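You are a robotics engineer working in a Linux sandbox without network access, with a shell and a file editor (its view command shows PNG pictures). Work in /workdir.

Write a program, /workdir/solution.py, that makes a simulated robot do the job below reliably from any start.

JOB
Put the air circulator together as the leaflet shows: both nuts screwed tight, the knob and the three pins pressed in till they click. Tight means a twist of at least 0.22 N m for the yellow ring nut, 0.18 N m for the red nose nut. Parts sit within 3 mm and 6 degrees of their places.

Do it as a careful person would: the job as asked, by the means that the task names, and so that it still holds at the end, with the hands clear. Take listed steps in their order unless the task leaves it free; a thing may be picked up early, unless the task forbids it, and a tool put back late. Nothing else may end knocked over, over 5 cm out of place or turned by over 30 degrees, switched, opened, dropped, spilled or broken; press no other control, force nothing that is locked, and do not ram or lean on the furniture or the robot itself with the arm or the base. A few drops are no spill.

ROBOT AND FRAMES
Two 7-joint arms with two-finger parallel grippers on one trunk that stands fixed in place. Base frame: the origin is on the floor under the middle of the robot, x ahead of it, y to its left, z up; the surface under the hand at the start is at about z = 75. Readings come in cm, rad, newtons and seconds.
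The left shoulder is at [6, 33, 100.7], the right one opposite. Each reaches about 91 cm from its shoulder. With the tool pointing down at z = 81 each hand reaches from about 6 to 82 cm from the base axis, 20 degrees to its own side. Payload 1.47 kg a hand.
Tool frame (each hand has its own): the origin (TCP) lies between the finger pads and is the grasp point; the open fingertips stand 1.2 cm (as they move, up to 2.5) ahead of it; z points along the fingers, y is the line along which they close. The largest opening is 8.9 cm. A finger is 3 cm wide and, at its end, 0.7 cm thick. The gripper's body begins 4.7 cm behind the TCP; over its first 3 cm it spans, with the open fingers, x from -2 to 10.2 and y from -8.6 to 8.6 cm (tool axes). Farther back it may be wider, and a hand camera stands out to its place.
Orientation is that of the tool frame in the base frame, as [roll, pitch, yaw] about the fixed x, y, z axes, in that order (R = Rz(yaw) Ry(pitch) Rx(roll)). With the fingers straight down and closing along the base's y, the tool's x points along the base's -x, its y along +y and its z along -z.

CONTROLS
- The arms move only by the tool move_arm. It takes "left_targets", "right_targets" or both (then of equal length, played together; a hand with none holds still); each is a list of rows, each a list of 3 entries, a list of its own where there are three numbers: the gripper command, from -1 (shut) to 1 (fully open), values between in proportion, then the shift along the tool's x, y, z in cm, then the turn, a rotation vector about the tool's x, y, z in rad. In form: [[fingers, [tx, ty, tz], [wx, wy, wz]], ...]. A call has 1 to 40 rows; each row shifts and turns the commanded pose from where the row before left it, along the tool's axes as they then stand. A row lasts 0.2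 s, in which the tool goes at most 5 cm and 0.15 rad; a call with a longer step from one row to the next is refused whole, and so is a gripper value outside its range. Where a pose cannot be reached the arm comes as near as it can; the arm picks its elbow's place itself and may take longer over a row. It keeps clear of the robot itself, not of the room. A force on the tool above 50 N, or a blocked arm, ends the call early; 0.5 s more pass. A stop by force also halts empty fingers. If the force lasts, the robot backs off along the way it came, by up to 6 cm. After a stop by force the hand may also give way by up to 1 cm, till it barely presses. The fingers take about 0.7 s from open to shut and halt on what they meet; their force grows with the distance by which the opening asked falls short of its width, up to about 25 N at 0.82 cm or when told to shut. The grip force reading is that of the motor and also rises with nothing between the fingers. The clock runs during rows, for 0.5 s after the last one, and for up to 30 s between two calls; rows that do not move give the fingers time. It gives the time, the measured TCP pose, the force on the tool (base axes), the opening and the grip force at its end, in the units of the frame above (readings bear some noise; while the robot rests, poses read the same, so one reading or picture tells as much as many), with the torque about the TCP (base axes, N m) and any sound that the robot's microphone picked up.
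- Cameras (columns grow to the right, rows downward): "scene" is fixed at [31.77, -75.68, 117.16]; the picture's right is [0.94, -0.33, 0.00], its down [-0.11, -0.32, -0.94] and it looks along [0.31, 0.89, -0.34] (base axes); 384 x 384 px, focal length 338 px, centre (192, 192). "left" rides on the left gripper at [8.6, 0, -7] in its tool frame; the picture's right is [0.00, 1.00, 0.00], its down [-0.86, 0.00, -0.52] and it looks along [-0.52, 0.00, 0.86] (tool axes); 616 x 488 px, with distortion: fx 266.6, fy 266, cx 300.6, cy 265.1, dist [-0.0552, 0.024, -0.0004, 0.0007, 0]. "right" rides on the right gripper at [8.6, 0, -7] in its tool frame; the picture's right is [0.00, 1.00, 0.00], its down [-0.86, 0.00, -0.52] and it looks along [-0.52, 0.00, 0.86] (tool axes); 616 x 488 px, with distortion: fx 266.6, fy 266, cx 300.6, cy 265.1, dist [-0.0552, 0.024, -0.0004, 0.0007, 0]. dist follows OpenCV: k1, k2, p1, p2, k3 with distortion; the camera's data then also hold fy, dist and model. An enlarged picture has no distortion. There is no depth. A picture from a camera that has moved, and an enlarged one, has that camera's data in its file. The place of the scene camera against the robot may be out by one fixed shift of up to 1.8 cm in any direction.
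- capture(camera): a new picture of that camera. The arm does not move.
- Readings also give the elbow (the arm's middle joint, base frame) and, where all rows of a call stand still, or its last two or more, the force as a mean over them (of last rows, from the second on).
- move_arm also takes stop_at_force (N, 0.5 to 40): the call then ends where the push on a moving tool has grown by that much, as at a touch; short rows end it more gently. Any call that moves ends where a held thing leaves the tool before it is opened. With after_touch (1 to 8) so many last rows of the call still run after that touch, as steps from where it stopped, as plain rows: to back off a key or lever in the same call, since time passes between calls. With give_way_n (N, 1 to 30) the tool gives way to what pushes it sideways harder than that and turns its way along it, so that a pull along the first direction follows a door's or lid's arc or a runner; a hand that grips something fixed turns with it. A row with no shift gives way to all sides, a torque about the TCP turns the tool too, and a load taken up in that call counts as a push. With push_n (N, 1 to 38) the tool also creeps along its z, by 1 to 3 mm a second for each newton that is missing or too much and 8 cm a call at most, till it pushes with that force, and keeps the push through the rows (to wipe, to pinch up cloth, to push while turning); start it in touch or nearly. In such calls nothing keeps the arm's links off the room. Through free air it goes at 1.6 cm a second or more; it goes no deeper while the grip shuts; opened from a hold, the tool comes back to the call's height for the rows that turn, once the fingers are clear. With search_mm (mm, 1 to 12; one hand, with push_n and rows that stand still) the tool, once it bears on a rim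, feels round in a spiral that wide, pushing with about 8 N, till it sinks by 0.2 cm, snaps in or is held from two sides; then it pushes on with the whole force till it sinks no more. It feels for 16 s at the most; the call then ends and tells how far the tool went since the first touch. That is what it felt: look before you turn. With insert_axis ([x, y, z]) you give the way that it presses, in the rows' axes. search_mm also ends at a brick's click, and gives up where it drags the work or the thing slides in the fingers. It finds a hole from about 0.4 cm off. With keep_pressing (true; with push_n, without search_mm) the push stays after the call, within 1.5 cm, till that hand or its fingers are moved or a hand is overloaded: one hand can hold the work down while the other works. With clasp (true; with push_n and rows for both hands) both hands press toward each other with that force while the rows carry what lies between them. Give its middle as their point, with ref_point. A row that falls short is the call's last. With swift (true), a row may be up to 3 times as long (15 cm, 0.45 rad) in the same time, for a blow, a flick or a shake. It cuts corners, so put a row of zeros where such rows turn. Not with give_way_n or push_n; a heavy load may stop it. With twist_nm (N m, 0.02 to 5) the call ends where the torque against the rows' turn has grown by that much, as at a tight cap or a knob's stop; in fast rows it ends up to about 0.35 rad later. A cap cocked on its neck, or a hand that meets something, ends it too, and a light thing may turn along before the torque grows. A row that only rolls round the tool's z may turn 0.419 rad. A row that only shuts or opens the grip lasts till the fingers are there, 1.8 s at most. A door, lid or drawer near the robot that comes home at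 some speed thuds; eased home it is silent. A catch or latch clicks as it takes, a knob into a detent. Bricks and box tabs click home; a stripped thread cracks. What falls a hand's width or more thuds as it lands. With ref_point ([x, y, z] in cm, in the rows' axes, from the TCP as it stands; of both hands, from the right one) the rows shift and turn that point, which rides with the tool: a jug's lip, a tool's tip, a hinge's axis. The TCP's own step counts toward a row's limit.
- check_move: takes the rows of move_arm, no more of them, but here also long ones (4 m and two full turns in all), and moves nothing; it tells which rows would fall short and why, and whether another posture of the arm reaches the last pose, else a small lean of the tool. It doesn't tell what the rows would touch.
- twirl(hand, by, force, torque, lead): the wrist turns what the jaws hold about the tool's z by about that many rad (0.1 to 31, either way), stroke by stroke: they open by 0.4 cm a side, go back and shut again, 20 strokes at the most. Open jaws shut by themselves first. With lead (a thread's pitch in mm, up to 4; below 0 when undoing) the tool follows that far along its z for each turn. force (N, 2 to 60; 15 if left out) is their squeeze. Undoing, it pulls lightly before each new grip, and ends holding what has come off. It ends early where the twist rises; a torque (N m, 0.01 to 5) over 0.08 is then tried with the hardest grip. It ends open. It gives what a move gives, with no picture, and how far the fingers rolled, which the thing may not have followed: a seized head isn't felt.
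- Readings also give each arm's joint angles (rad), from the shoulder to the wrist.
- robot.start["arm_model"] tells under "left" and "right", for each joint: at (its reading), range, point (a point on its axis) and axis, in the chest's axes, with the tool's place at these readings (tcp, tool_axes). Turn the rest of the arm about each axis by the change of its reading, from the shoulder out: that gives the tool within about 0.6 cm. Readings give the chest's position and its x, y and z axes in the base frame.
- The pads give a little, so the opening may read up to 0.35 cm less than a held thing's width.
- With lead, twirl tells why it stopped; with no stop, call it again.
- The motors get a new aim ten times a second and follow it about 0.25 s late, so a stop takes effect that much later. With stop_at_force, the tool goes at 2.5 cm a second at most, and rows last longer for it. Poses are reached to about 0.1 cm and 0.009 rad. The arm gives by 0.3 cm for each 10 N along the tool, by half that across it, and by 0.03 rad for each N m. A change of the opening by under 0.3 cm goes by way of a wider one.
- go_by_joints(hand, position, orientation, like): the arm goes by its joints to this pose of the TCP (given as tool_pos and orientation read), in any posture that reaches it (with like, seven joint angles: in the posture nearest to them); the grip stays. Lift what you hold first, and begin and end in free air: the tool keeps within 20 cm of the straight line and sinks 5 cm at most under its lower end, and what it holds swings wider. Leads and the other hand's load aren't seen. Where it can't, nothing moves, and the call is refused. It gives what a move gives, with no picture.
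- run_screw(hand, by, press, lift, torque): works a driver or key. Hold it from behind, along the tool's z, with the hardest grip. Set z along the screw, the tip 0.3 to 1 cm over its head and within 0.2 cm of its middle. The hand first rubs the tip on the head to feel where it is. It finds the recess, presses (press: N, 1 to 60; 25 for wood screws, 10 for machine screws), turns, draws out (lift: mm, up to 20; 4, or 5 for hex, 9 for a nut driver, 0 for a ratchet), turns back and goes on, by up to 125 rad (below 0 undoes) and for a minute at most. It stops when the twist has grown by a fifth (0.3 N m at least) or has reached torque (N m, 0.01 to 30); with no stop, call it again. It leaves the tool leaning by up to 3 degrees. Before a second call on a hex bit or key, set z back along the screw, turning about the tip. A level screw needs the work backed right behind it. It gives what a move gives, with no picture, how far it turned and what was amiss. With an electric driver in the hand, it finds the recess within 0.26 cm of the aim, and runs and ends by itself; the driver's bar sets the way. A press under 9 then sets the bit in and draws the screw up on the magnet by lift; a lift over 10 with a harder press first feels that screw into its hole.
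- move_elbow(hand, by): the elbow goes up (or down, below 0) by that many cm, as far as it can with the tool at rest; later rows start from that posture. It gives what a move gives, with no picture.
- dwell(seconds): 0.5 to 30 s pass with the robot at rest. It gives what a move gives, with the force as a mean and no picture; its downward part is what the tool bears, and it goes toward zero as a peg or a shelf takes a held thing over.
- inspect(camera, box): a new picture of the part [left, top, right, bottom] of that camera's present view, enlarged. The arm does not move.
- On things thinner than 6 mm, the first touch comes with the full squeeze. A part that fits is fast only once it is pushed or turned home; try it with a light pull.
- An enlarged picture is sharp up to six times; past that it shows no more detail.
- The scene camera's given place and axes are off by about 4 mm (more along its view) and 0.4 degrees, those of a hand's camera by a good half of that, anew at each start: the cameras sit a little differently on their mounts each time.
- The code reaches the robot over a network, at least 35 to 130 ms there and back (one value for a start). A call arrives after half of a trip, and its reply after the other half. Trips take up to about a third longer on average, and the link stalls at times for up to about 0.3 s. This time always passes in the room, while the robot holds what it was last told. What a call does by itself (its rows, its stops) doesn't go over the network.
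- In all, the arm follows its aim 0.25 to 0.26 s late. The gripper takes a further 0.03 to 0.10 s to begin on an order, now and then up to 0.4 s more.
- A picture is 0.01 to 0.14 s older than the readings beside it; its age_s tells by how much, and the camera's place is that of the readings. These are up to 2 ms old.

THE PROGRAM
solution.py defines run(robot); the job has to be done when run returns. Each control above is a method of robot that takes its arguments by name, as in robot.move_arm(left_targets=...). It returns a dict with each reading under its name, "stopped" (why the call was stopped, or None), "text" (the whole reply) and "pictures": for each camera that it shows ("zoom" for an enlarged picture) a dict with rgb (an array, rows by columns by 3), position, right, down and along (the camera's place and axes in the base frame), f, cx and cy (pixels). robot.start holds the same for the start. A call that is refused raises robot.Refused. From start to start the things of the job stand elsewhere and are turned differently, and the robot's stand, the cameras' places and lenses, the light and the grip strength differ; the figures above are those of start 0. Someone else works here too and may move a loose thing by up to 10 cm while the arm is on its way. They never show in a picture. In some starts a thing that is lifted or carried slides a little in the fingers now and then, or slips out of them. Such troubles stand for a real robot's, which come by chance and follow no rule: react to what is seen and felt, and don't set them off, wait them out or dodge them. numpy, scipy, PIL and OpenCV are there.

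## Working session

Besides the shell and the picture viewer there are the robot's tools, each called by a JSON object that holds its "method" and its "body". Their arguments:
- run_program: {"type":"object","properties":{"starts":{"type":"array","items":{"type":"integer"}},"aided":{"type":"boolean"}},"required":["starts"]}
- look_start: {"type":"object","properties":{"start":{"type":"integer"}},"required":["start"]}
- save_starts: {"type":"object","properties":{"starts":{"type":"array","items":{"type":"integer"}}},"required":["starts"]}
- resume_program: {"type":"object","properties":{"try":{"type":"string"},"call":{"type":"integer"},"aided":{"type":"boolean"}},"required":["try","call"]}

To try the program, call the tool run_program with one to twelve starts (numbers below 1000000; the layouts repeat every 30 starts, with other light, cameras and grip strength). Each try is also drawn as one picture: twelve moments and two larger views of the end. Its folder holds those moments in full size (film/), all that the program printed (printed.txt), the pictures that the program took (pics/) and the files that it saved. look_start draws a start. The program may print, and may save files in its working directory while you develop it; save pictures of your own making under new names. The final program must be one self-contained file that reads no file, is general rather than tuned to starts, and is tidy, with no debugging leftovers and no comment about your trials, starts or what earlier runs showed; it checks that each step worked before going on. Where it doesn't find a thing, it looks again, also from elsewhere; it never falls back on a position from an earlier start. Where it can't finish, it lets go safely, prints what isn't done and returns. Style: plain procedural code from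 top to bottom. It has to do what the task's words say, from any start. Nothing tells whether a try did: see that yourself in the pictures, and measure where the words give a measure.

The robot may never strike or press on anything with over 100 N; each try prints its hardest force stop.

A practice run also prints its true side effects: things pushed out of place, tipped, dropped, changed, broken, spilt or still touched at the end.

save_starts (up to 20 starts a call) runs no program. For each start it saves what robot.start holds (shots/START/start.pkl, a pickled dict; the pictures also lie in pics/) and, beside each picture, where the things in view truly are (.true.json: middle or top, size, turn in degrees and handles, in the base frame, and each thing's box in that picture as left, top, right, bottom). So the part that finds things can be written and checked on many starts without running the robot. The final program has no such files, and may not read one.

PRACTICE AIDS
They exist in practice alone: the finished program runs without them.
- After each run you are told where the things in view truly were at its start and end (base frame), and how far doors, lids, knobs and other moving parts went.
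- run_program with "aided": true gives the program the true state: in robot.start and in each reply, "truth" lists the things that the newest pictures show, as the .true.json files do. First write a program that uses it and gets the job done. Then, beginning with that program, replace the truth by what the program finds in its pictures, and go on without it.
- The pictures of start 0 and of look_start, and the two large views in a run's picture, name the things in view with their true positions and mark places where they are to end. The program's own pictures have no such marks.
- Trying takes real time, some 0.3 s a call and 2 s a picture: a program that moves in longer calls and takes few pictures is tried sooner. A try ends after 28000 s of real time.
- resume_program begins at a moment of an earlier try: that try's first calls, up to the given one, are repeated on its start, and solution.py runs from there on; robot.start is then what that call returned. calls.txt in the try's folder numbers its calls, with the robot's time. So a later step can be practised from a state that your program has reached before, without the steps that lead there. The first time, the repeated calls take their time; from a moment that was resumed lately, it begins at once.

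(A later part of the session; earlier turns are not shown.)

```bash
cd /workdir; sed -n '432,560p' runs/035_start78/log.txt | grep -v "fit#.*genexpr\|chart" | cut -c1-200
```

```text
 341  989.6   fit#61 fit_round_part pin score 0.04 [ 56.15 -21.71  75.78] moved [ 0.4   0.04 -0.12] tilt 1.7 yaw 0.0 | err [-0.08  2.01  0.18] yaw -88 tilt 90
 341  989.6   fit#62 fit_round_part pin score 0.68 [ 56.21 -22.61  76.81] moved [ 0.46 -0.87  0.91] tilt 90.0 yaw 130.5 | err [ 0.05 -0.21  1.21] yaw -88 tilt 90
 341  989.6 < find_part [ 56.21 -22.61  76.69]
 341  989.6   plan pin NONE
 341  989.6 > move_aside pin [ 56.21 -22.61  76.69]
 341  989.6   plan pin NONE
 341  989.6   plan pin NONE
 341  989.6   plan pin NONE
 341  989.6   plan pin NONE
 341  989.6   plan pin NONE
 341  989.6 < move_aside None
 341  989.6 > find_part pin [60.94 -7.77 88.68] 2
 342  999.2      move_ r 16  [ 35.97 -42.09 108.04] F [ 1.  -0.2  0. ] w 8.88 J-0.3,-0.9,-0.4,2.6,0.5,1.1,-1.3 
 345 1004.0      move_ r 16  [ 55.19 -24.34  89.08] F [-0.3 -0.4 -0.2] w 8.88 J-0.2,0.2,0.3,2.0,-0.1,0.9,-0.2 
 347 1008.4      move_ r 18  [ 48.76 -19.47  85.45] F [0.5 0.9 0.1] w 8.88 J0.1,0.0,0.4,2.5,-1.3,0.7,2.2 
 348 1008.4   fit#63 fit_round_part pin score 0.40 [ 56.14 -24.8   74.7 ] moved [ 0.17 -0.86 -1.2 ] tilt 9.0 yaw -0.1 | err [ 0.01 -0.91 -0.9 ] yaw -88 tilt 90
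 348 1008.4   fit#64 fit_round_part pin score 0.66 [ 56.26 -22.45  76.58] moved [0.3  1.49 0.68] tilt 87.0 yaw -112.3 | err [ 0.11 -0.05  0.98] yaw -88 tilt 90
 348 1008.4 < find_part [ 56.26 -22.45  76.69]
 348 1008.4   plan pin NONE
 348 1008.4 > move_aside pin [ 56.26 -22.45  76.69]
 349 1023.4      move_ r 25  [ 35.9  -42.02 107.9 ] F [ 0.8 -0.1 -0.1] w 8.88 J0.5,-1.5,-0.8,2.6,-0.5,1.1,-0.5 
 350 1025.1      go_by r 0  [ 36.06 -42.05 107.97] F [-0.5 -0.9 -0.2] w 8.88 J-0.1,-1.0,-0.5,2.7,0.3,1.0,-1.1 
 351 1025.1   plan pin L+125 grip [-2.4  0.   1.3] roll -0.7>-0.3 stretch 59>45 lean 35>35 goal tilt 90
 351 1025.1 > pick_up left pin [ 56.26 -22.45  76.69] [-2.4  0.   1.3]
 352 1031.9      move_ l 28  [ 56.35 -23.85  82.74] F [-0.4 -0.3 -0.4] w 3.31 J0.8,0.9,-0.0,1.2,0.8,0.6,-1.3 
 353 1031.9   fit#65 pick_up pin score 0.69 [ 56.29 -22.5   76.7 ] moved [ 0.03 -0.05  0.01] tilt 90.0 yaw 92.3 | err [ 0.15 -0.1   1.1 ] yaw -88 tilt 90
 354 1033.1      move_ l 1 stop=5 [ 56.3  -23.75  82.56] F [-0.4 -0.9  0.1] w 3.31 J0.8,0.9,-0.0,1.3,0.8,0.6,-1.3 
 355 1035.1      move_ l 7 stop=5 [ 56.41 -23.79  79.14] F [ 0.1  0.2 -0.1] w 3.31 J0.8,1.0,-0.0,1.2,0.8,0.6,-1.3 
 356 1036.4      move_ l 1  [ 56.42 -23.77  79.12] F [-0.1 -0.1 -0.3] w 1.57 J0.8,1.0,-0.0,1.2,0.8,0.6,-1.3 
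 357 1037.8      move_ l 4 stop=9 [ 56.45 -23.77  80.61] F [ 0.3 -0.1 -0.8] w 1.57 J0.8,1.0,-0.0,1.2,0.8,0.6,-1.3 
 357 1037.8 < pick_up [-2.44  0.    1.25]
 357 1037.8 > set_down left pin [-2.44  0.    1.25] [ 51.5 -11.5  77.1]
 359 1041.0      move_ l 8  [ 51.91 -12.75  82.62] F [ 0.4  0.6 -1. ] w 1.57 J0.7,0.6,0.0,1.9,1.0,0.3,-1.5 
 360 1041.0   fit#66 measure_in_hand pin score 0.84 [ 51.66 -11.45  80.06] moved [ 0.08  0.06 -0.13] tilt 90.0 yaw -9.5 | err [ 0.09 -0.    0.36] yaw -75 tilt 90
 361 1042.8      move_ l 5 stop=5 [ 51.62 -12.87  80.09] F [-0.1  0.2  0.2] w 1.57 J0.7,0.6,0.1,1.9,1.1,0.3,-1.5 
 362 1044.5      move_ l 6 stop=2 [ 51.59 -12.89  78.84] F [-0.5  1.3  0.9] w 1.57 J0.7,0.6,0.1,1.9,1.1,0.3,-1.6 STOP6: TOUCH
 363 1045.6      move_ l 1  [ 51.59 -12.89  78.83] F [-0.4  0.1 -0.2] w 3.37 J0.7,0.6,0.1,1.9,1.1,0.3,-1.6 
 364 1048.4      move_ l 11 stop=12 [ 51.53 -12.92  82.83] F [ 0.  -0.5  1.6] w 3.37 J0.7,0.5,0.0,1.9,1.0,0.3,-1.4 
 364 1048.4 < set_down None
 364 1048.4 < move_aside None
 364 1048.4 > find_part pin [60.94 -7.77 88.68] 3
 365 1053.8      move_ l 24  [ 36.13  42.05 107.95] F [-0.7  0.5 -0.4] w 3.37 J-0.1,-1.0,-0.5,2.7,0.3,1.0,-1.2 
 366 1055.1      move_ l 1  [ 36.13  42.04 107.96] F [ 0.1  0.6 -0.4] w 8.85 J-0.1,-1.0,-0.5,2.7,0.3,1.0,-1.2 
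 369 1060.6      move_ r 20  [ 50.95 -13.77  87.72] F [-0.2 -0.8  0. ] w 8.88 J0.0,0.2,0.4,2.1,-0.1,0.9,0.3 
 371 1065.2      move_ r 19  [46.15 -6.94 84.15] F [-0.8 -0.4 -0.1] w 8.88 J0.6,0.3,0.3,2.1,-1.0,1.1,2.4 
 372 1065.2   fit#67 fit_round_part pin score 0.37 [ 51.84 -13.43  74.59] moved [ 0.01 -0.03  0.07] tilt 5.6 yaw -0.0 | err [ 0.12 -0.58 -1.21] yaw -75 tilt 90
 372 1065.2   fit#68 fit_round_part pin score 0.63 [ 51.28 -11.58  76.65] moved [-0.55  1.83  2.13] tilt 86.3 yaw -90.6 | err [0.02 0.07 0.85] yaw -75 tilt 90
 372 1065.2 < find_part [ 51.28 -11.57  76.69]
 373 1065.2   plan pin R-25 grip [-2.11  0.    3.12] roll 1.5>-2.2 stretch 46>47 lean 65>25 goal tilt 0
 373 1065.2 > pick_up right pin [ 51.28 -11.57  76.69] [-2.11  0.    3.12]
 374 1079.3      move_ r 40  [ 52.01 -14.31  85.3 ] F [ 0.3 -1.2  0.6] w 3.41 J-0.6,0.6,0.7,2.0,0.8,1.1,-2.3 
 375 1080.3      move_ r 2  [ 52.18 -14.44  82.27] F [ 0.7 -0.2 -0.6] w 3.41 J-0.6,0.7,0.7,1.9,0.7,1.1,-2.4 
 376 1080.3   fit#70 pick_up pin score 0.71 [ 51.25 -11.68  76.7 ] moved [-0.03 -0.11  0.01] tilt 90.1 yaw 105.4 | err [-0.01 -0.04  0.9 ] yaw -75 tilt 90
 377 1081.4      move_ r 1 stop=5 [ 52.06 -14.83  82.36] F [-0.3 -0.7  0.2] w 3.41 J-0.6,0.7,0.7,2.0,0.7,1.1,-2.4 
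 378 1083.6      move_ r 8 stop=5 [ 52.13 -14.67  78.82] F [ 0.5 -0.3  0.5] w 3.41 J-0.6,0.8,0.6,1.9,0.7,1.1,-2.4 
 379 1084.8      move_ r 1  [ 52.11 -14.67  78.81] F [ 0.3 -1.1 -0.1] w 1.56 J-0.6,0.8,0.6,1.9,0.7,1.1,-2.4 
 380 1086.3      move_ r 4 stop=9 [ 52.07 -14.67  80.29] F [-0.2 -0.2 -0.7] w 1.56 J-0.6,0.8,0.6,1.9,0.7,1.1,-2.4 
 380 1086.3 < pick_up [-0.63  0.    3.71]
 380 1086.3 > insert right pin [-0.63  0.    3.71] [60.94 -7.77 88.68]
 381 1094.9      move_ r 40  [ 60.43 -10.04  97.2 ] F [-0.8 -0.3 -0.1] w 1.56 J0.1,0.2,0.2,1.8,0.4,0.9,1.9 
 382 1095.7      move_ r 1  [60.46 -9.98 94.88] F [0.2 0.  0.2] w 1.56 J0.1,0.3,0.2,1.9,0.4,0.8,1.9 
 383 1095.7   fit#71 measure_in_hand pin score 0.76 [61.04 -7.63 91.48] moved [ 0.01  0.28 -0.3 ] tilt 0.4 yaw 75.1 | err [ 0.04  0.26 -0.12] yaw 65 tilt 0
 384 1097.2      move_ r 3 stop=5 [ 60.26 -10.03  93.54] F [-0.6  0.3  0.4] w 1.56 J0.1,0.3,0.2,1.9,0.4,0.8,1.9 
 385 1098.0      move_ r 1 stop=5 [ 60.44 -10.14  93.51] F [-0.5 -0.1 -0.8] w 1.56 J0.1,0.3,0.2,1.9,0.4,0.8,1.9 
 386 1098.9      move_ r 1 stop=5 [ 60.33 -10.07  93.68] F [-0.2 -0.6  0.9] w 1.56 J0.1,0.3,0.2,1.9,0.4,0.8,1.9 
 387 1100.6      move_ r 6 stop=3 [60.28 -9.95 92.41] F [ 1.2  1.1 -0.4] w 1.56 J0.1,0.3,0.2,1.9,0.4,0.7,1.9 STOP5: TOUCH
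 388 1108.4      move_ r 5 push=18 sear=4 [60.31 -9.98 91.85] F [-0.7  1.3  0.5] w 1.56 J0.1,0.3,0.2,1.9,0.5,0.7,1.8 STOP5: it sank and bears again, or is held from two sides the right went: [0.04, -0
 388 1108.4 < insert True
 389 1109.4      move_ r 1  [60.31 -9.99 91.84] F [0.7 0.4 0.5] w 2.48 J0.1,0.3,0.2,1.9,0.5,0.7,1.8 
 390 1111.8      move_ r 8 stop=12 [60.35 -9.97 94.9 ] F [-0.1 -0.4  0.8] w 2.48 J0.1,0.3,0.2,1.9,0.5,0.8,1.8 
 390 1111.8 > inspect_seat pin 2 True
 390 1111.8 > look_at_fan [60.94 -7.77 90.53]
 391 1119.0      move_ r 33  [ 36.04 -41.94 108.04] F [ 0.3 -0.3  0.5] w 2.48 J-0.0,-1.0,-0.5,2.7,0.2,1.0,-1.1 
 392 1120.5      move_ r 1  [ 36.05 -41.93 108.05] F [ 0.6 -0.7 -0.9] w 8.89 J-0.0,-1.0,-0.5,2.7,0.2,1.0,-1.1 
 393 1125.5      move_ l 18  [67.64 10.4  99.61] F [ 0.1 -0.2 -0.2] w 8.85 J0.4,0.7,-0.5,1.1,1.0,1.6,-1.9 
 396 1133.4      move_ l 35  [57.38 -3.57 99.75] F [-0.4 -0.5  0.4] w 8.85 J1.8,1.0,-1.4,1.6,0.4,0.9,1.0 
 398 1133.4   fit#72 track_fan front guard score 0.64 [65.83  0.94 89.04] moved [ 0.05 -0.12 -0.06] tilt 0.0 yaw 1.0 | err [ 0.03 -0.04 -0.06] yaw 1 tilt 0
 398 1133.4 < look_at_fan ..
 398 1133.4   fit#73 inspect_seat pin score 0.79 [60.94 -7.74 88.82] moved [-0.01  0.13  0.14] tilt 1.8 yaw -0.0 | err [0.03 0.02 0.12] yaw 67 tilt 2
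 398 1133.4 < inspect_seat ([60.94 -7.74 88.82], True)
 398 1133.4 ===== pin ok R-25 x10
 398 1133.4 ===== pin 1
 398 1133.4 > find_part pin [75.9   1.12 88.68] 0
 399 1139.9      move_ l 26  [ 35.96  42.02 107.85] F [-0.4 -0.9 -0.3] w 8.85 J2.2,0.8,-3.1,2.6,0.9,1.4,-1.7 
 400 1143.9      go_by l 0  [ 36.01  42.08 107.93] F [-0.2  0.5  0.2] w 8.85 J-0.1,-1.0,-0.5,2.7,0.3,1.0,-1.1 
 403 1151.7      move_ l 28  [49.87 -5.92 93.06] F [-0.6  1.1  0.7] w 8.85 J-1.0,-1.4,1.6,1.9,0.5,0.8,1.2 
 405 1156.6      move_ l 21  [49.98  7.69 92.7 ] F [ 0.6 -0.1 -0.6] w 8.85 J-1.6,-0.3,2.0,2.7,-0.2,-0.8,0.3 
 407 1162.2      move_ l 17  [ 36.02  42.01 107.96] F [ 0.5 -0.1  0.7] w 8.85 J-2.8,1.3,2.4,2.7,-0.2,1.0,-0.7 
 408 1167.6      go_by l 0  [ 36.02  42.   108.11] F [-0.6 -0.3  0.4] w 8.85 J-0.1,-1.0,-0.5,2.7,0.3,1.0,-1.1 
 409 1169.4      move_ l 5  [ 50.23  31.98 104.76] F [0.9 0.7 0. ] w 8.85 J-0.3,-0.5,0.3,2.5,0.2,0.6,-0.1 
 411 1171.6      move_ l 7  [ 47.79   7.96 103.94] F [ 0.1 -0.6 -0.3] w 8.85 J-0.3,-0.6,0.9,2.5,0.2,0.3,0.4 
 413 1173.8      move_ l 7  [ 60.07  24.05 104.04] F [ 0.1 -0.6  0. ] w 8.85 J0.1,0.0,-0.1,1.9,0.6,1.0,-1.3 
 415 1178.2      move_ l 14  [ 52.09   4.02 104.12] F [-1.  -0.5  0.3] w 8.85 J0.3,0.2,0.5,1.6,-0.6,1.4,1.8 
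 417 1181.2      move_ l 11  [ 35.99  41.93 107.94] F [-0.4  0.2  0.8] w 8.85 J0.5,-1.4,-0.8,2.6,-0.4,1.1,-0.5 
 419 1183.0      move_ r 5  [ 50.15 -32.2  105.03] F [-0.5  0.3  1.5] w 8.89 J-0.2,-0.5,0.2,2.5,0.2,0.6,-0.1 
 421 1185.3      move_ r 7  [ 47.85  -7.81 104.04] F [-0.5 -0.3  0.1] w 8.89 J-0.3,-0.6,0.9,2.5,0.2,0.3,0.4 
 423 1188.2      move_ r 7  [ 59.75 -23.98 103.87] F [ 0.4 -0.3  0.1] w 8.89 J0.2,0.0,-0.2,1.9,0.5,1.0,-1.3 
 425 1192.2      move_ r 14  [ 52.06  -4.1  104.1 ] F [ 0.5 -0.6  0.3] w 8.89 J0.4,0.2,0.4,1.6,-0.5,1.4,1.8 
 427 1196.0      move_ r 11  [ 36.05 -41.96 107.77] F [-0.3 -0.1  0.3] w 8.89 J0.5,-1.4,-0.8,2.7,-0.4,1.1,-0.5 
 429 1200.5      go_by r 0  [ 36.   -42.06 107.99] F [ 1.2  0.1 -0.4] w 8.89 J-0.1,-1.0,-0.5,2.7,0.3,1.0,-1.1 
 430 1206.7      move_ l 28  [50.06 -5.85 92.67] F [-0.5 -0.3  0.7] w 8.85 J-1.3,-0.7,2.1,1.9,-0.6,0.8,1.9 
 432 1213.0      move_ l 21  [49.93  7.69 92.7 ] F [-1.   0.5 -0.3] w 8.85 J-1.4,-0.8,1.6,2.7,-0.6,-1.0,1.1 
 433 1213.0 < find_part None
 433 1213.0 > inspect_seat pin 1 False
 433 1213.0 > look_at_fan [75.9   1.12 90.53]
 434 1219.1      move_ l 20  [57.63 -3.82 99.8 ] F [-0.2 -0.2 -0.2] w 8.85 J-1.5,-0.6,2.1,1.6,-0.2,0.9,1.4 
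 437 1227.1      move_ l 35  [67.28 10.32 99.73] F [-0.3 -0.1  0. ] w 8.85 J-2.7,-0.7,2.5,1.2,1.1,1.6,-1.9 
 439 1227.1   fit#74 track_fan front guard score 0.65 [65.81  0.93 89.04] moved [-0.02 -0.01 -0.06] tilt 0.0 yaw 1.0 | err [ 0.01 -0.05 -0.06] yaw 1 tilt 0
 439 1227.1 < look_at_fan ..
 439 1227.1   fit#75 inspect_seat pin score 0.28 [75.86  0.86 87.7 ] moved [-0.02 -0.25 -0.98] tilt 2.4 yaw -0.0 | err [14.91  8.67 -1.  ] yaw 67 tilt 2
 439 1227.1 < inspect_seat (None, False)
 439 1227.1 > find_part pin [75.88  1.11 88.68] 1
 440 1232.0      move_ l 18  [ 36.16  42.07 107.84] F [-0.1 -0.7 -0.7] w 8.85 J-2.8,1.3,2.4,2.7,-0.2,1.0,-0.8 
 441 1238.9      go_by l 0  [ 35.96  41.92 108.03] F [0.7 0.4 0.6] w 8.85 J-0.1,-1.0,-0.5,2.7,0.3,1.0,-1.1 
 444 1246.1      move_ l 28  [49.55 -5.62 92.41] F [-0.1 -0.5  0.5] w 8.85 J-1.0,-1.4,1.6,1.9,0.5,0.8,1.2 
 446 1251.1      move_ l 21  [50.09  7.47 92.93] F [-0.2 -0.3 -0.2] w 8.85 J-1.6,-0.2,2.1,2.7,-0.2,-0.8,0.3 
 448 1256.8      move_ l 17  [ 36.    41.98 108.09] F [ 0.5 -0.3  0.4] w 8.85 J-2.8,1.3,2.4,2.7,-0.2,1.0,-0.7 
 449 1264.5      go_by l 0  [ 35.96  42.02 107.98] F [-1.   1.   0.3] w 8.85 J-0.1,-1.0,-0.5,2.7,0.3,1.0,-1.1 
 450 1266.9      move_ l 5  [ 50.17  32.03 104.98] F [-0.2 -0.3  0.8] w 8.85 J-0.3,-0.5,0.3,2.5,0.2,0.6,-0.1 
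 452 1269.9      move_ l 7  [ 47.74   8.12 104.  ] F [ 0.3  0.  -0.2] w 8.85 J-0.3,-0.6,0.9,2.5,0.2,0.3,0.4 
 454 1272.0      move_ l 7  [ 60.04  23.74 104.15] F [ 0.   0.2 -0.9] w 8.85 J0.1,0.0,-0.1,1.9,0.5,1.0,-1.3 
 456 1275.8      move_ l 14  [ 52.16   4.12 103.88] F [ 0.4  0.2 -0.1] w 8.85 J0.3,0.2,0.5,1.6,-0.6,1.4,1.8 
 458 1279.5      move_ l 11  [ 36.02  41.65 107.97] F [ 0.7 -0.1 -0.3] w 8.85 J0.5,-1.4,-0.8,2.6,-0.4,1.1,-0.5 
```

```bash
cd /workdir; sed -n '476,580p' runs/035_start77/log.txt | grep -v "fit#.*genexpr\|chart" | cut -c1-230
```

```text
 370  978.3   fit#68 right_way_round pin score 0.86 [ 58.68 -21.12  78.56] moved [ 0.02 -0.06 -0.02] tilt 179.1 yaw 0.0 | err [-0.03  0.09  2.66] yaw 33 tilt 180
 370  978.3 < find_part [ 58.67 -21.1   78.5 ]
 370  978.3   plan pin NONE
 370  978.3 > move_aside pin [ 58.67 -21.1   78.5 ]
 371  978.3   plan pin R+175 grip [ 0.34 -0.58 -0.17] roll -0.3>0.5 stretch 49>33 lean 5>55 goal tilt 120
 371  978.3 > pick_up right pin [ 58.67 -21.1   78.5 ] [ 0.34 -0.58 -0.17]
 372  987.0      move_ r 10  [ 59.3  -21.3   82.37] F [-0.6 -0.2  0. ] w 3.36 J-2.2,-0.7,2.2,1.8,0.6,1.1,-0.1 
 373  987.0   fit#69 pick_up pin score 0.72 [ 58.87 -21.21  78.52] moved [ 0.2  -0.11  0.02] tilt 179.8 yaw -65.7 | err [ 0.17 -0.01  2.62] yaw 33 tilt 180
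 374  988.1      move_ r 1 stop=5 [ 59.51 -21.2   82.1 ] F [-0.5  0.5  0.1] w 3.36 J-2.2,-0.7,2.2,1.8,0.6,1.1,-0.1 
 375  990.2      move_ r 7 stop=5 [ 59.64 -21.32  78.59] F [1.  0.4 0.1] w 3.36 J-2.2,-0.8,2.3,1.8,0.7,1.0,-0.1 
 376  991.0      move_ r 1 stop=5 [ 59.54 -21.26  78.62] F [-0.3  0.2 -0.1] w 3.36 J-2.2,-0.8,2.3,1.8,0.7,1.0,-0.1 
 377  992.1      move_ r 1  [ 59.53 -21.27  78.61] F [ 0.3  0.1 -0.6] w 1.59 J-2.2,-0.8,2.3,1.8,0.7,1.0,-0.1 
 378  993.5      move_ r 4 stop=9 [ 59.5  -21.2   80.16] F [-0.6  0.1 -0.8] w 1.59 J-2.2,-0.7,2.3,1.8,0.7,1.1,-0.1 
 378  993.5 < pick_up [-0.65 -0.    0.17]
 378  993.5 > set_down right pin [-0.65 -0.    0.17] [51.75 -5.75 78.3 ]
 380 1000.3      move_ r 29  [51.68 -5.68 81.95] F [-1.1  0.8 -0.3] w 1.59 J-2.5,-0.9,2.6,1.5,1.1,1.7,-2.6 
 381 1000.3   fit#70 measure_in_hand pin score 0.77 [51.85 -5.95 80.9 ] moved [-0.   -0.1  -0.42] tilt 115.2 yaw 134.8 | err [-0.18 -0.01  2.  ] yaw 157 tilt 120
 382 1002.3      move_ r 5 stop=5 [51.48 -5.43 79.99] F [ 0.2 -0.3  0.4] w 1.59 J-2.5,-0.9,2.6,1.5,1.1,1.6,-2.6 
 383 1003.9      move_ r 6 stop=2 [51.46 -5.38 78.77] F [ 0.2 -0.3  0.6] w 1.59 J-2.5,-0.9,2.6,1.5,1.1,1.6,-2.6 STOP5: TOUCH
 384 1005.1      move_ r 1  [51.46 -5.38 78.77] F [ 0.4 -0.4  0.4] w 3.38 J-2.5,-0.9,2.6,1.5,1.1,1.6,-2.6 
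 385 1008.0      move_ r 11 stop=12 [51.44 -5.38 82.77] F [-0.1 -0.5  0.3] w 3.38 J-2.4,-0.8,2.5,1.5,1.1,1.7,-2.6 
 385 1008.0 < set_down None
 385 1008.0 < move_aside None
 385 1008.0 > find_part pin [77.1  10.93 88.68] 2
 386 1012.8      move_ r 21  [ 36.01 -41.97 107.95] F [-0.8  0.1  0.4] w 3.38 J-2.8,1.3,2.4,2.7,-0.2,1.0,-0.7 
 387 1018.6      go_by r 0  [ 35.99 -41.96 108.01] F [ 0.1 -0.5 -0.1] w 3.38 J-0.1,-1.0,-0.5,2.7,0.3,1.0,-1.1 
 388 1019.8      move_ r 1  [ 35.99 -41.97 108.02] F [-0.1 -0.2  0.6] w 8.84 J-0.1,-1.0,-0.5,2.7,0.3,1.0,-1.1 
 391 1025.1      move_ r 18  [50.2  -5.05 88.1 ] F [ 0.2  0.  -0.5] w 8.84 J0.3,0.3,0.3,2.0,-0.1,0.9,-0.4 
 393 1029.5      move_ r 18  [42.52 -5.14 84.8 ] F [-0.2  0.6  0.1] w 8.84 J0.5,0.0,0.2,2.5,-1.7,0.4,2.2 
 394 1029.5   fit#71 fit_round_part pin score 0.40 [51.11 -5.3  74.69] moved [ 0.54 -0.72 -0.28] tilt 5.2 yaw 0.2 | err [-0.44  0.41 -0.91] yaw 133 tilt 90
 394 1029.5   fit#72 fit_round_part pin score 0.77 [52.16 -6.32 76.96] moved [ 1.59 -1.73  1.99] tilt 90.6 yaw -14.2 | err [-0.23  0.23  1.36] yaw 133 tilt 90
 394 1029.5 < find_part [52.16 -6.32 76.69]
 394 1029.5   plan pin NONE
 394 1029.5 > move_aside pin [52.16 -6.32 76.69]
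 395 1043.6      move_ r 19  [ 36.01 -41.89 108.14] F [-0.4  0.8 -0.1] w 8.84 J0.7,-1.6,-0.8,2.6,-0.7,1.2,-0.3 
 396 1045.5      go_by r 0  [ 35.97 -41.97 107.96] F [-0.7 -0.9  0. ] w 8.84 J-0.1,-1.0,-0.5,2.7,0.3,1.0,-1.1 
 397 1045.5   plan pin L-35 grip [-2.1  0.   3. ] roll -0.1>-1.4 stretch 36>57 lean 55>35 goal tilt 0
 397 1045.5 > pick_up left pin [52.16 -6.32 76.69] [-2.1  0.   3. ]
 398 1051.1      move_ l 22  [49.99 -4.15 82.26] F [-0.4 -0.3  0.1] w 3.36 J2.9,-1.0,-2.0,2.4,0.4,-0.9,-1.2 
 399 1051.1   fit#73 pick_up pin score 0.64 [52.29 -6.49 76.7 ] moved [ 0.13 -0.17  0.01] tilt 90.0 yaw -46.7 | err [-0.1   0.06  1.1 ] yaw 133 tilt 90
 400 1052.1      move_ l 1 stop=5 [50.24 -4.33 82.25] F [-0.2  0.4 -0.1] w 3.36 J2.9,-1.0,-2.0,2.4,0.4,-0.9,-1.2 
 401 1054.3      move_ l 7 stop=5 [50.25 -4.1  78.74] F [ 0.2  0.1 -0.4] w 3.36 J2.9,-1.1,-2.1,2.3,0.3,-0.9,-1.2 
 402 1055.2      move_ l 1 stop=5 [50.21 -4.36 78.85] F [-0.6  0.4 -0.3] w 3.36 J2.9,-1.1,-2.1,2.3,0.4,-0.9,-1.2 
 403 1056.2      move_ l 1  [50.25 -4.39 78.85] F [-0.1  0.2  0.2] w 1.58 J2.9,-1.1,-2.1,2.3,0.4,-0.9,-1.2 
 404 1057.7      move_ l 4 stop=9 [50.24 -4.37 80.32] F [-0.1  0.7  0.3] w 1.58 J2.9,-1.1,-2.0,2.4,0.4,-0.9,-1.2 
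 404 1057.7 < pick_up [-0.09  0.    3.64]
 404 1057.7 > set_down left pin [-0.09  0.    3.64] [51.75 -5.75 75.9 ]
 405 1057.7   UNREACHABLE left [50.67 -7.62 79.33] roll -1.4 lean 35 left hand would fall short: row 7, 8, 9, 10, 11, 12, 13, 14, 15, 16, 17, 18, 19, 20 (row 7: joint 1 at its end (1 is at the shoulder); short by 0.2 cm
 406 1057.7   UNREACHABLE left [50.22 -7.28 79.33] roll -1.6 lean 35 left hand would fall short: row 8, 9, 10, 11, 12, 13, 14, 15, 16, 17, 18, 19, 20 (row 8: joint 1 at its end (1 is at the shoulder); short by 0.2 cm an
 407 1057.7   UNREACHABLE left [49.88 -6.83 79.33] roll -1.9 lean 35 left hand would fall short: row 9, 10, 11, 12, 13, 14, 15, 16, 17, 18, 19, 20 (row 9: joint 1 at its end (1 is at the shoulder); short by 0.3 cm and 0
 408 1057.7   UNREACHABLE left [49.66 -6.31 79.33] roll -2.1 lean 35 left hand would fall short: row 10, 11, 12, 13, 14, 15, 16, 17, 18, 19, 20 (row 10: joint 1 at its end (1 is at the shoulder); short by 0.1 cm and 0.1
 409 1057.7   UNREACHABLE left [51.19 -7.84 79.33] roll -1.1 lean 35 left hand would fall short: row 7, 8, 9, 10, 11, 12, 13, 14, 15, 16, 17, 18, 19, 20 (row 7: joint 1 at its end (1 is at the shoulder); short by 0.3 cm
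 410 1057.7   UNREACHABLE left [49.59 -5.75 79.33] roll -2.4 lean 35 left hand would fall short: row 11, 12, 13, 14, 15, 16, 17, 18, 19, 20 (row 11: joint 1, 7 at its end (1 is at the shoulder); short by 0.2 cm and 0.10
 411 1061.2      move_ l 24  [50.42 -5.4  85.93] F [ 0.2 -0.1  0.2] w 1.58 J3.1,-1.3,-1.6,1.9,1.2,-1.3,-2.4  left SHORT: row 9 (row 9: joint 1 at its end (1 is at the shoulder); short by 0.1 cm and 0.052 rad)
 412 1062.2      move_ l 17  [50.5  -5.29 85.93] F [ 0.3  0.5 -0.4] w 1.58 J3.1,-1.3,-1.6,1.9,1.2,-1.3,-2.4  left SHORT: row 2 (row 2: joint 1 at its end (1 is at the shoulder); short by 0.2 cm and 0.087 rad)
 413 1067.3      move_ l 22  [ 35.93  41.98 108.23] F [-0.4 -0.6  0.2] w 1.58 J1.5,-1.6,-0.6,2.3,2.1,-1.5,-2.9 
 414 1067.3 REFUSED go_by_joints refused: it found no way there; nothing moved
 415 1070.7      move_ l 22  [44.32 13.57 97.19] F [-0.2 -0.5  0.4] w 1.58 J2.7,-1.0,-1.3,2.1,1.7,-1.7,-3.1  left SHORT: row 13 (row 13: joint 6, 7 at its end (1 is at the shoulder); short by 1.8 cm and 0.07 rad)
 416 1071.7      move_ l 12  [44.19 13.31 97.07] F [-0.2  0.   0.3] w 1.58 J2.7,-1.0,-1.4,2.1,1.7,-1.7,-3.1  left SHORT: row 2 (row 2: joint 6, 7 at its end (1 is at the shoulder); short by 2.2 cm and 0.087 rad)
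 417 1073.0      move_ l 40 stop=5 [44.3  12.58 96.37] F [ 0.4 -0.1 -0.5] w 1.58 J2.8,-1.0,-1.4,2.1,1.7,-1.6,-3.1  left SHORT: row 3 (row 3: joint 6, 7 at its end (1 is at the shoulder); short by 0.5 cm and 0.017 rad)
 418 1074.0      move_ l 17 stop=5 [44.36 12.19 96.14] F [0.6 0.4 0.8] w 1.58 J2.8,-1.0,-1.4,2.1,1.7,-1.7,-3.1  left SHORT: row 2 (row 2: joint 6, 7 at its end (1 is at the shoulder); short by 0.6 cm and 0.017 rad)
 419 1075.3      move_ l 40 stop=5 [44.46 11.5  95.4 ] F [ 0.9 -0.4 -0.2] w 1.58 J2.8,-1.0,-1.4,2.0,1.7,-1.6,-3.1  left SHORT: row 3 (row 3: joint 6, 7 at its end (1 is at the shoulder); short by 0.5 cm and 0.017 rad)
 420 1076.4      move_ l 14 stop=5 [44.5  11.01 95.18] F [-0.6  0.6  0. ] w 1.58 J2.9,-1.0,-1.5,2.0,1.7,-1.7,-3.1  left SHORT: row 2 (row 2: joint 6, 7 at its end (1 is at the shoulder); short by 0.5 cm and 0.017 rad)
 421 1077.7      move_ l 40 stop=5 [44.56 10.37 94.67] F [ 0.7  0.3 -0.3] w 1.58 J2.9,-1.0,-1.5,2.0,1.7,-1.7,-3.1  left SHORT: row 3 (row 3: joint 6, 7 at its end (1 is at the shoulder); short by 0.7 cm and 0.035 rad)
 422 1078.7      move_ l 11 stop=5 [44.6  10.   94.44] F [-0.1 -0.3  0.5] w 1.58 J2.9,-1.0,-1.5,2.0,1.7,-1.7,-3.1  left SHORT: row 2 (row 2: joint 6, 7 at its end (1 is at the shoulder); short by 0.6 cm and 0.017 rad)
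 423 1079.7      move_ l 40 stop=5 [44.61  9.65 94.13] F [ 0.7  0.2 -0.5] w 1.58 J2.9,-1.0,-1.5,2.0,1.7,-1.7,-3.1  left SHORT: row 2 (row 2: joint 6, 7 at its end (1 is at the shoulder); short by 0.5 cm and 0.017 rad)
 424 1080.6      move_ l 8 stop=5 [44.67  9.45 93.99] F [-0.2 -0.2 -0.2] w 1.58 J2.9,-1.0,-1.5,2.0,1.7,-1.7,-3.1  left SHORT: row 1 (row 1: joint 6, 7 at its end (1 is at the shoulder); short by 0.3 cm and 0.017 rad)
 425 1081.7      move_ l 40 stop=5 [44.62  9.09 93.58] F [ 0.2  0.1 -0.4] w 1.58 J3.0,-1.0,-1.6,1.9,1.7,-1.7,-3.1  left SHORT: row 2 (row 2: joint 6, 7 at its end (1 is at the shoulder); short by 0.5 cm and 0.017 rad)
 426 1082.5      move_ l 7 stop=5 [44.67  8.85 93.44] F [ 0.5 -0.7 -1. ] w 1.58 J3.0,-1.0,-1.6,1.9,1.7,-1.7,-3.1  left SHORT: row 1 (row 1: joint 6, 7 at its end (1 is at the shoulder); short by 0.3 cm and 0.017 rad)
 427 1083.6      move_ l 40 stop=5 [44.66  8.54 93.09] F [-0.6 -0.4 -0.9] w 1.58 J3.0,-1.0,-1.6,1.9,1.7,-1.7,-3.1  left SHORT: row 2 (row 2: joint 6, 7 at its end (1 is at the shoulder); short by 0.5 cm and 0.017 rad)
 428 1084.5      move_ l 5 stop=5 [44.64  8.32 92.9 ] F [-1.   0.1 -0.3] w 1.58 J3.0,-1.0,-1.6,1.9,1.7,-1.7,-3.1  left SHORT: row 1 (row 1: joint 6, 7 at its end (1 is at the shoulder); short by 0.3 cm and 0.017 rad)
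 429 1085.5      move_ l 40 stop=5 [44.7   7.96 92.56] F [ 0.5  0.3 -0.5] w 1.58 J3.0,-1.0,-1.6,1.9,1.7,-1.7,-3.1  left SHORT: row 2 (row 2: joint 1, 6, 7 at its end (1 is at the shoulder); short by 0.5 cm and 0.017 rad)
 430 1086.4      move_ l 4 stop=5 [44.7   7.81 92.43] F [ 0.7 -0.4  0.4] w 1.58 J3.0,-1.0,-1.6,1.9,1.7,-1.7,-3.1  left SHORT: row 1 (row 1: joint 1, 6, 7 at its end (1 is at the shoulder); short by 0.3 cm and 0.017 rad)
 431 1094.2      move_ l 38 stop=2 [44.63  7.85 79.28] F [-0.3 -0.5  1.6] w 1.58 J3.1,-1.3,-1.8,2.0,1.4,-1.6,-2.9 STOP36: TOUCH left SHORT: row 36 (row 36: joint 1, 6 at its end (1 is at the shoulder); short by 0.5 cm and 0.0 rad)
 432 1095.2      move_ l 1  [44.63  7.85 79.28] F [ 0.  -0.3 -0.3] w 3.35 J3.1,-1.3,-1.8,2.0,1.4,-1.6,-2.9 
 433 1098.1      move_ l 11 stop=12 [44.67  7.91 83.23] F [0.7 0.7 0.4] w 3.35 J3.1,-1.2,-1.7,2.0,1.5,-1.6,-2.9 
 433 1098.1 < set_down None
 433 1098.1 < move_aside None
 433 1098.1 > find_part pin [77.1  10.93 88.68] 3
 434 1102.3      move_ l 18  [ 35.87  41.91 108.06] F [0.5 0.2 1. ] w 3.35 J1.5,-1.6,-0.6,2.3,2.1,-1.5,-2.9 
 435 1106.0      go_by l 0  [ 36.03  42.01 108.  ] F [-0.1 -0.5 -0.5] w 3.35 J-0.1,-1.0,-0.5,2.7,0.3,1.0,-1.1 
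 436 1107.3      move_ l 1  [ 36.03  42.03 108.01] F [ 0.4  0.  -0.4] w 8.86 J-0.1,-1.0,-0.5,2.7,0.3,1.0,-1.1 
 439 1113.5      move_ l 23  [37.22  7.6  85.32] F [-0.8  0.9  0. ] w 8.86 J-0.5,-1.0,1.7,2.7,0.8,0.3,0.8 
 441 1117.9      move_ l 18  [45.04 10.18 89.18] F [-0.4 -0.2  0.9] w 8.86 J-1.3,-0.2,1.8,2.2,0.2,0.9,-0.4 
 442 1117.9   fit#74 fit_round_part pin score 0.43 [45.38 10.48 74.74] moved [-0.23  1.09 -1.12] tilt 3.4 yaw -0.0 | err [-0.39  0.46 -0.86] yaw 121 tilt 90
 442 1117.9   fit#75 fit_round_part pin score 0.65 [46.34  8.95 76.7 ] moved [ 0.73 -0.44  0.85] tilt 87.3 yaw 146.2 | err [-0.14 -0.04  1.1 ] yaw 121 tilt 90
 442 1117.9 < find_part [46.34  8.95 76.69]
 442 1117.9   plan pin NONE
 442 1117.9 > move_aside pin [46.34  8.95 76.69]
 443 1117.9   plan pin L-35 grip [-2.1  0.   3. ] roll -0.5>-1.4 stretch 24>57 lean 55>35 goal tilt 0
 443 1117.9 > pick_up left pin [46.34  8.95 76.69] [-2.1  0.   3. ]
 444 1131.8      move_ l 13  [44.8  11.36 82.27] F [-0.4 -0.1  0.4] w 3.36 J-1.0,0.8,1.1,2.8,-0.4,-0.5,-0.8 
 445 1131.8   fit#77 pick_up pin score 0.68 [46.42  9.07 76.69] moved [0.09 0.12 0.  ] tilt 90.0 yaw 121.3 | err [-0.05  0.08  1.09] yaw 121 tilt 90
 446 1132.9      move_ l 1 stop=5 [44.82 11.68 82.29] F [0.  0.3 0.2] w 3.36 J-1.0,0.8,1.1,2.8,-0.5,-0.5,-0.8 
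 447 1135.2      move_ l 8 stop=5 [44.87 11.68 78.74] F [ 0.4  0.4 -0.7] w 3.36 J-0.9,0.9,0.9,2.8,-0.5,-0.6,-0.9 
 448 1136.5      move_ l 1  [44.86 11.67 78.75] F [-0.7 -0.4  0.3] w 1.59 J-0.9,0.9,0.9,2.8,-0.5,-0.6,-0.9 
 449 1137.9      move_ l 4 stop=9 [44.89 11.7  80.24] F [0.7 0.7 1.4] w 1.59 J-0.9,0.8,1.0,2.8,-0.5,-0.6,-0.9 
 449 1137.9 < pick_up [0.08 0.   3.67]
 449 1137.9 > set_down left pin [0.08 0.   3.67] [51.75 -5.75 75.9 ]
 451 1143.8      move_ l 22  [50.64 -7.48 82.11] F [-0.6  0.9 -0.2] w 0.0 J0.7,0.8,0.4,1.3,-0.8,1.4,-0.8 STOP22: the held thing left the tool
 452 1145.0      move_ l 1  [50.64 -7.49 82.12] F [0.5 0.3 0.5] w 3.4 J0.7,0.8,0.4,1.3,-0.8,1.4,-0.8 
```

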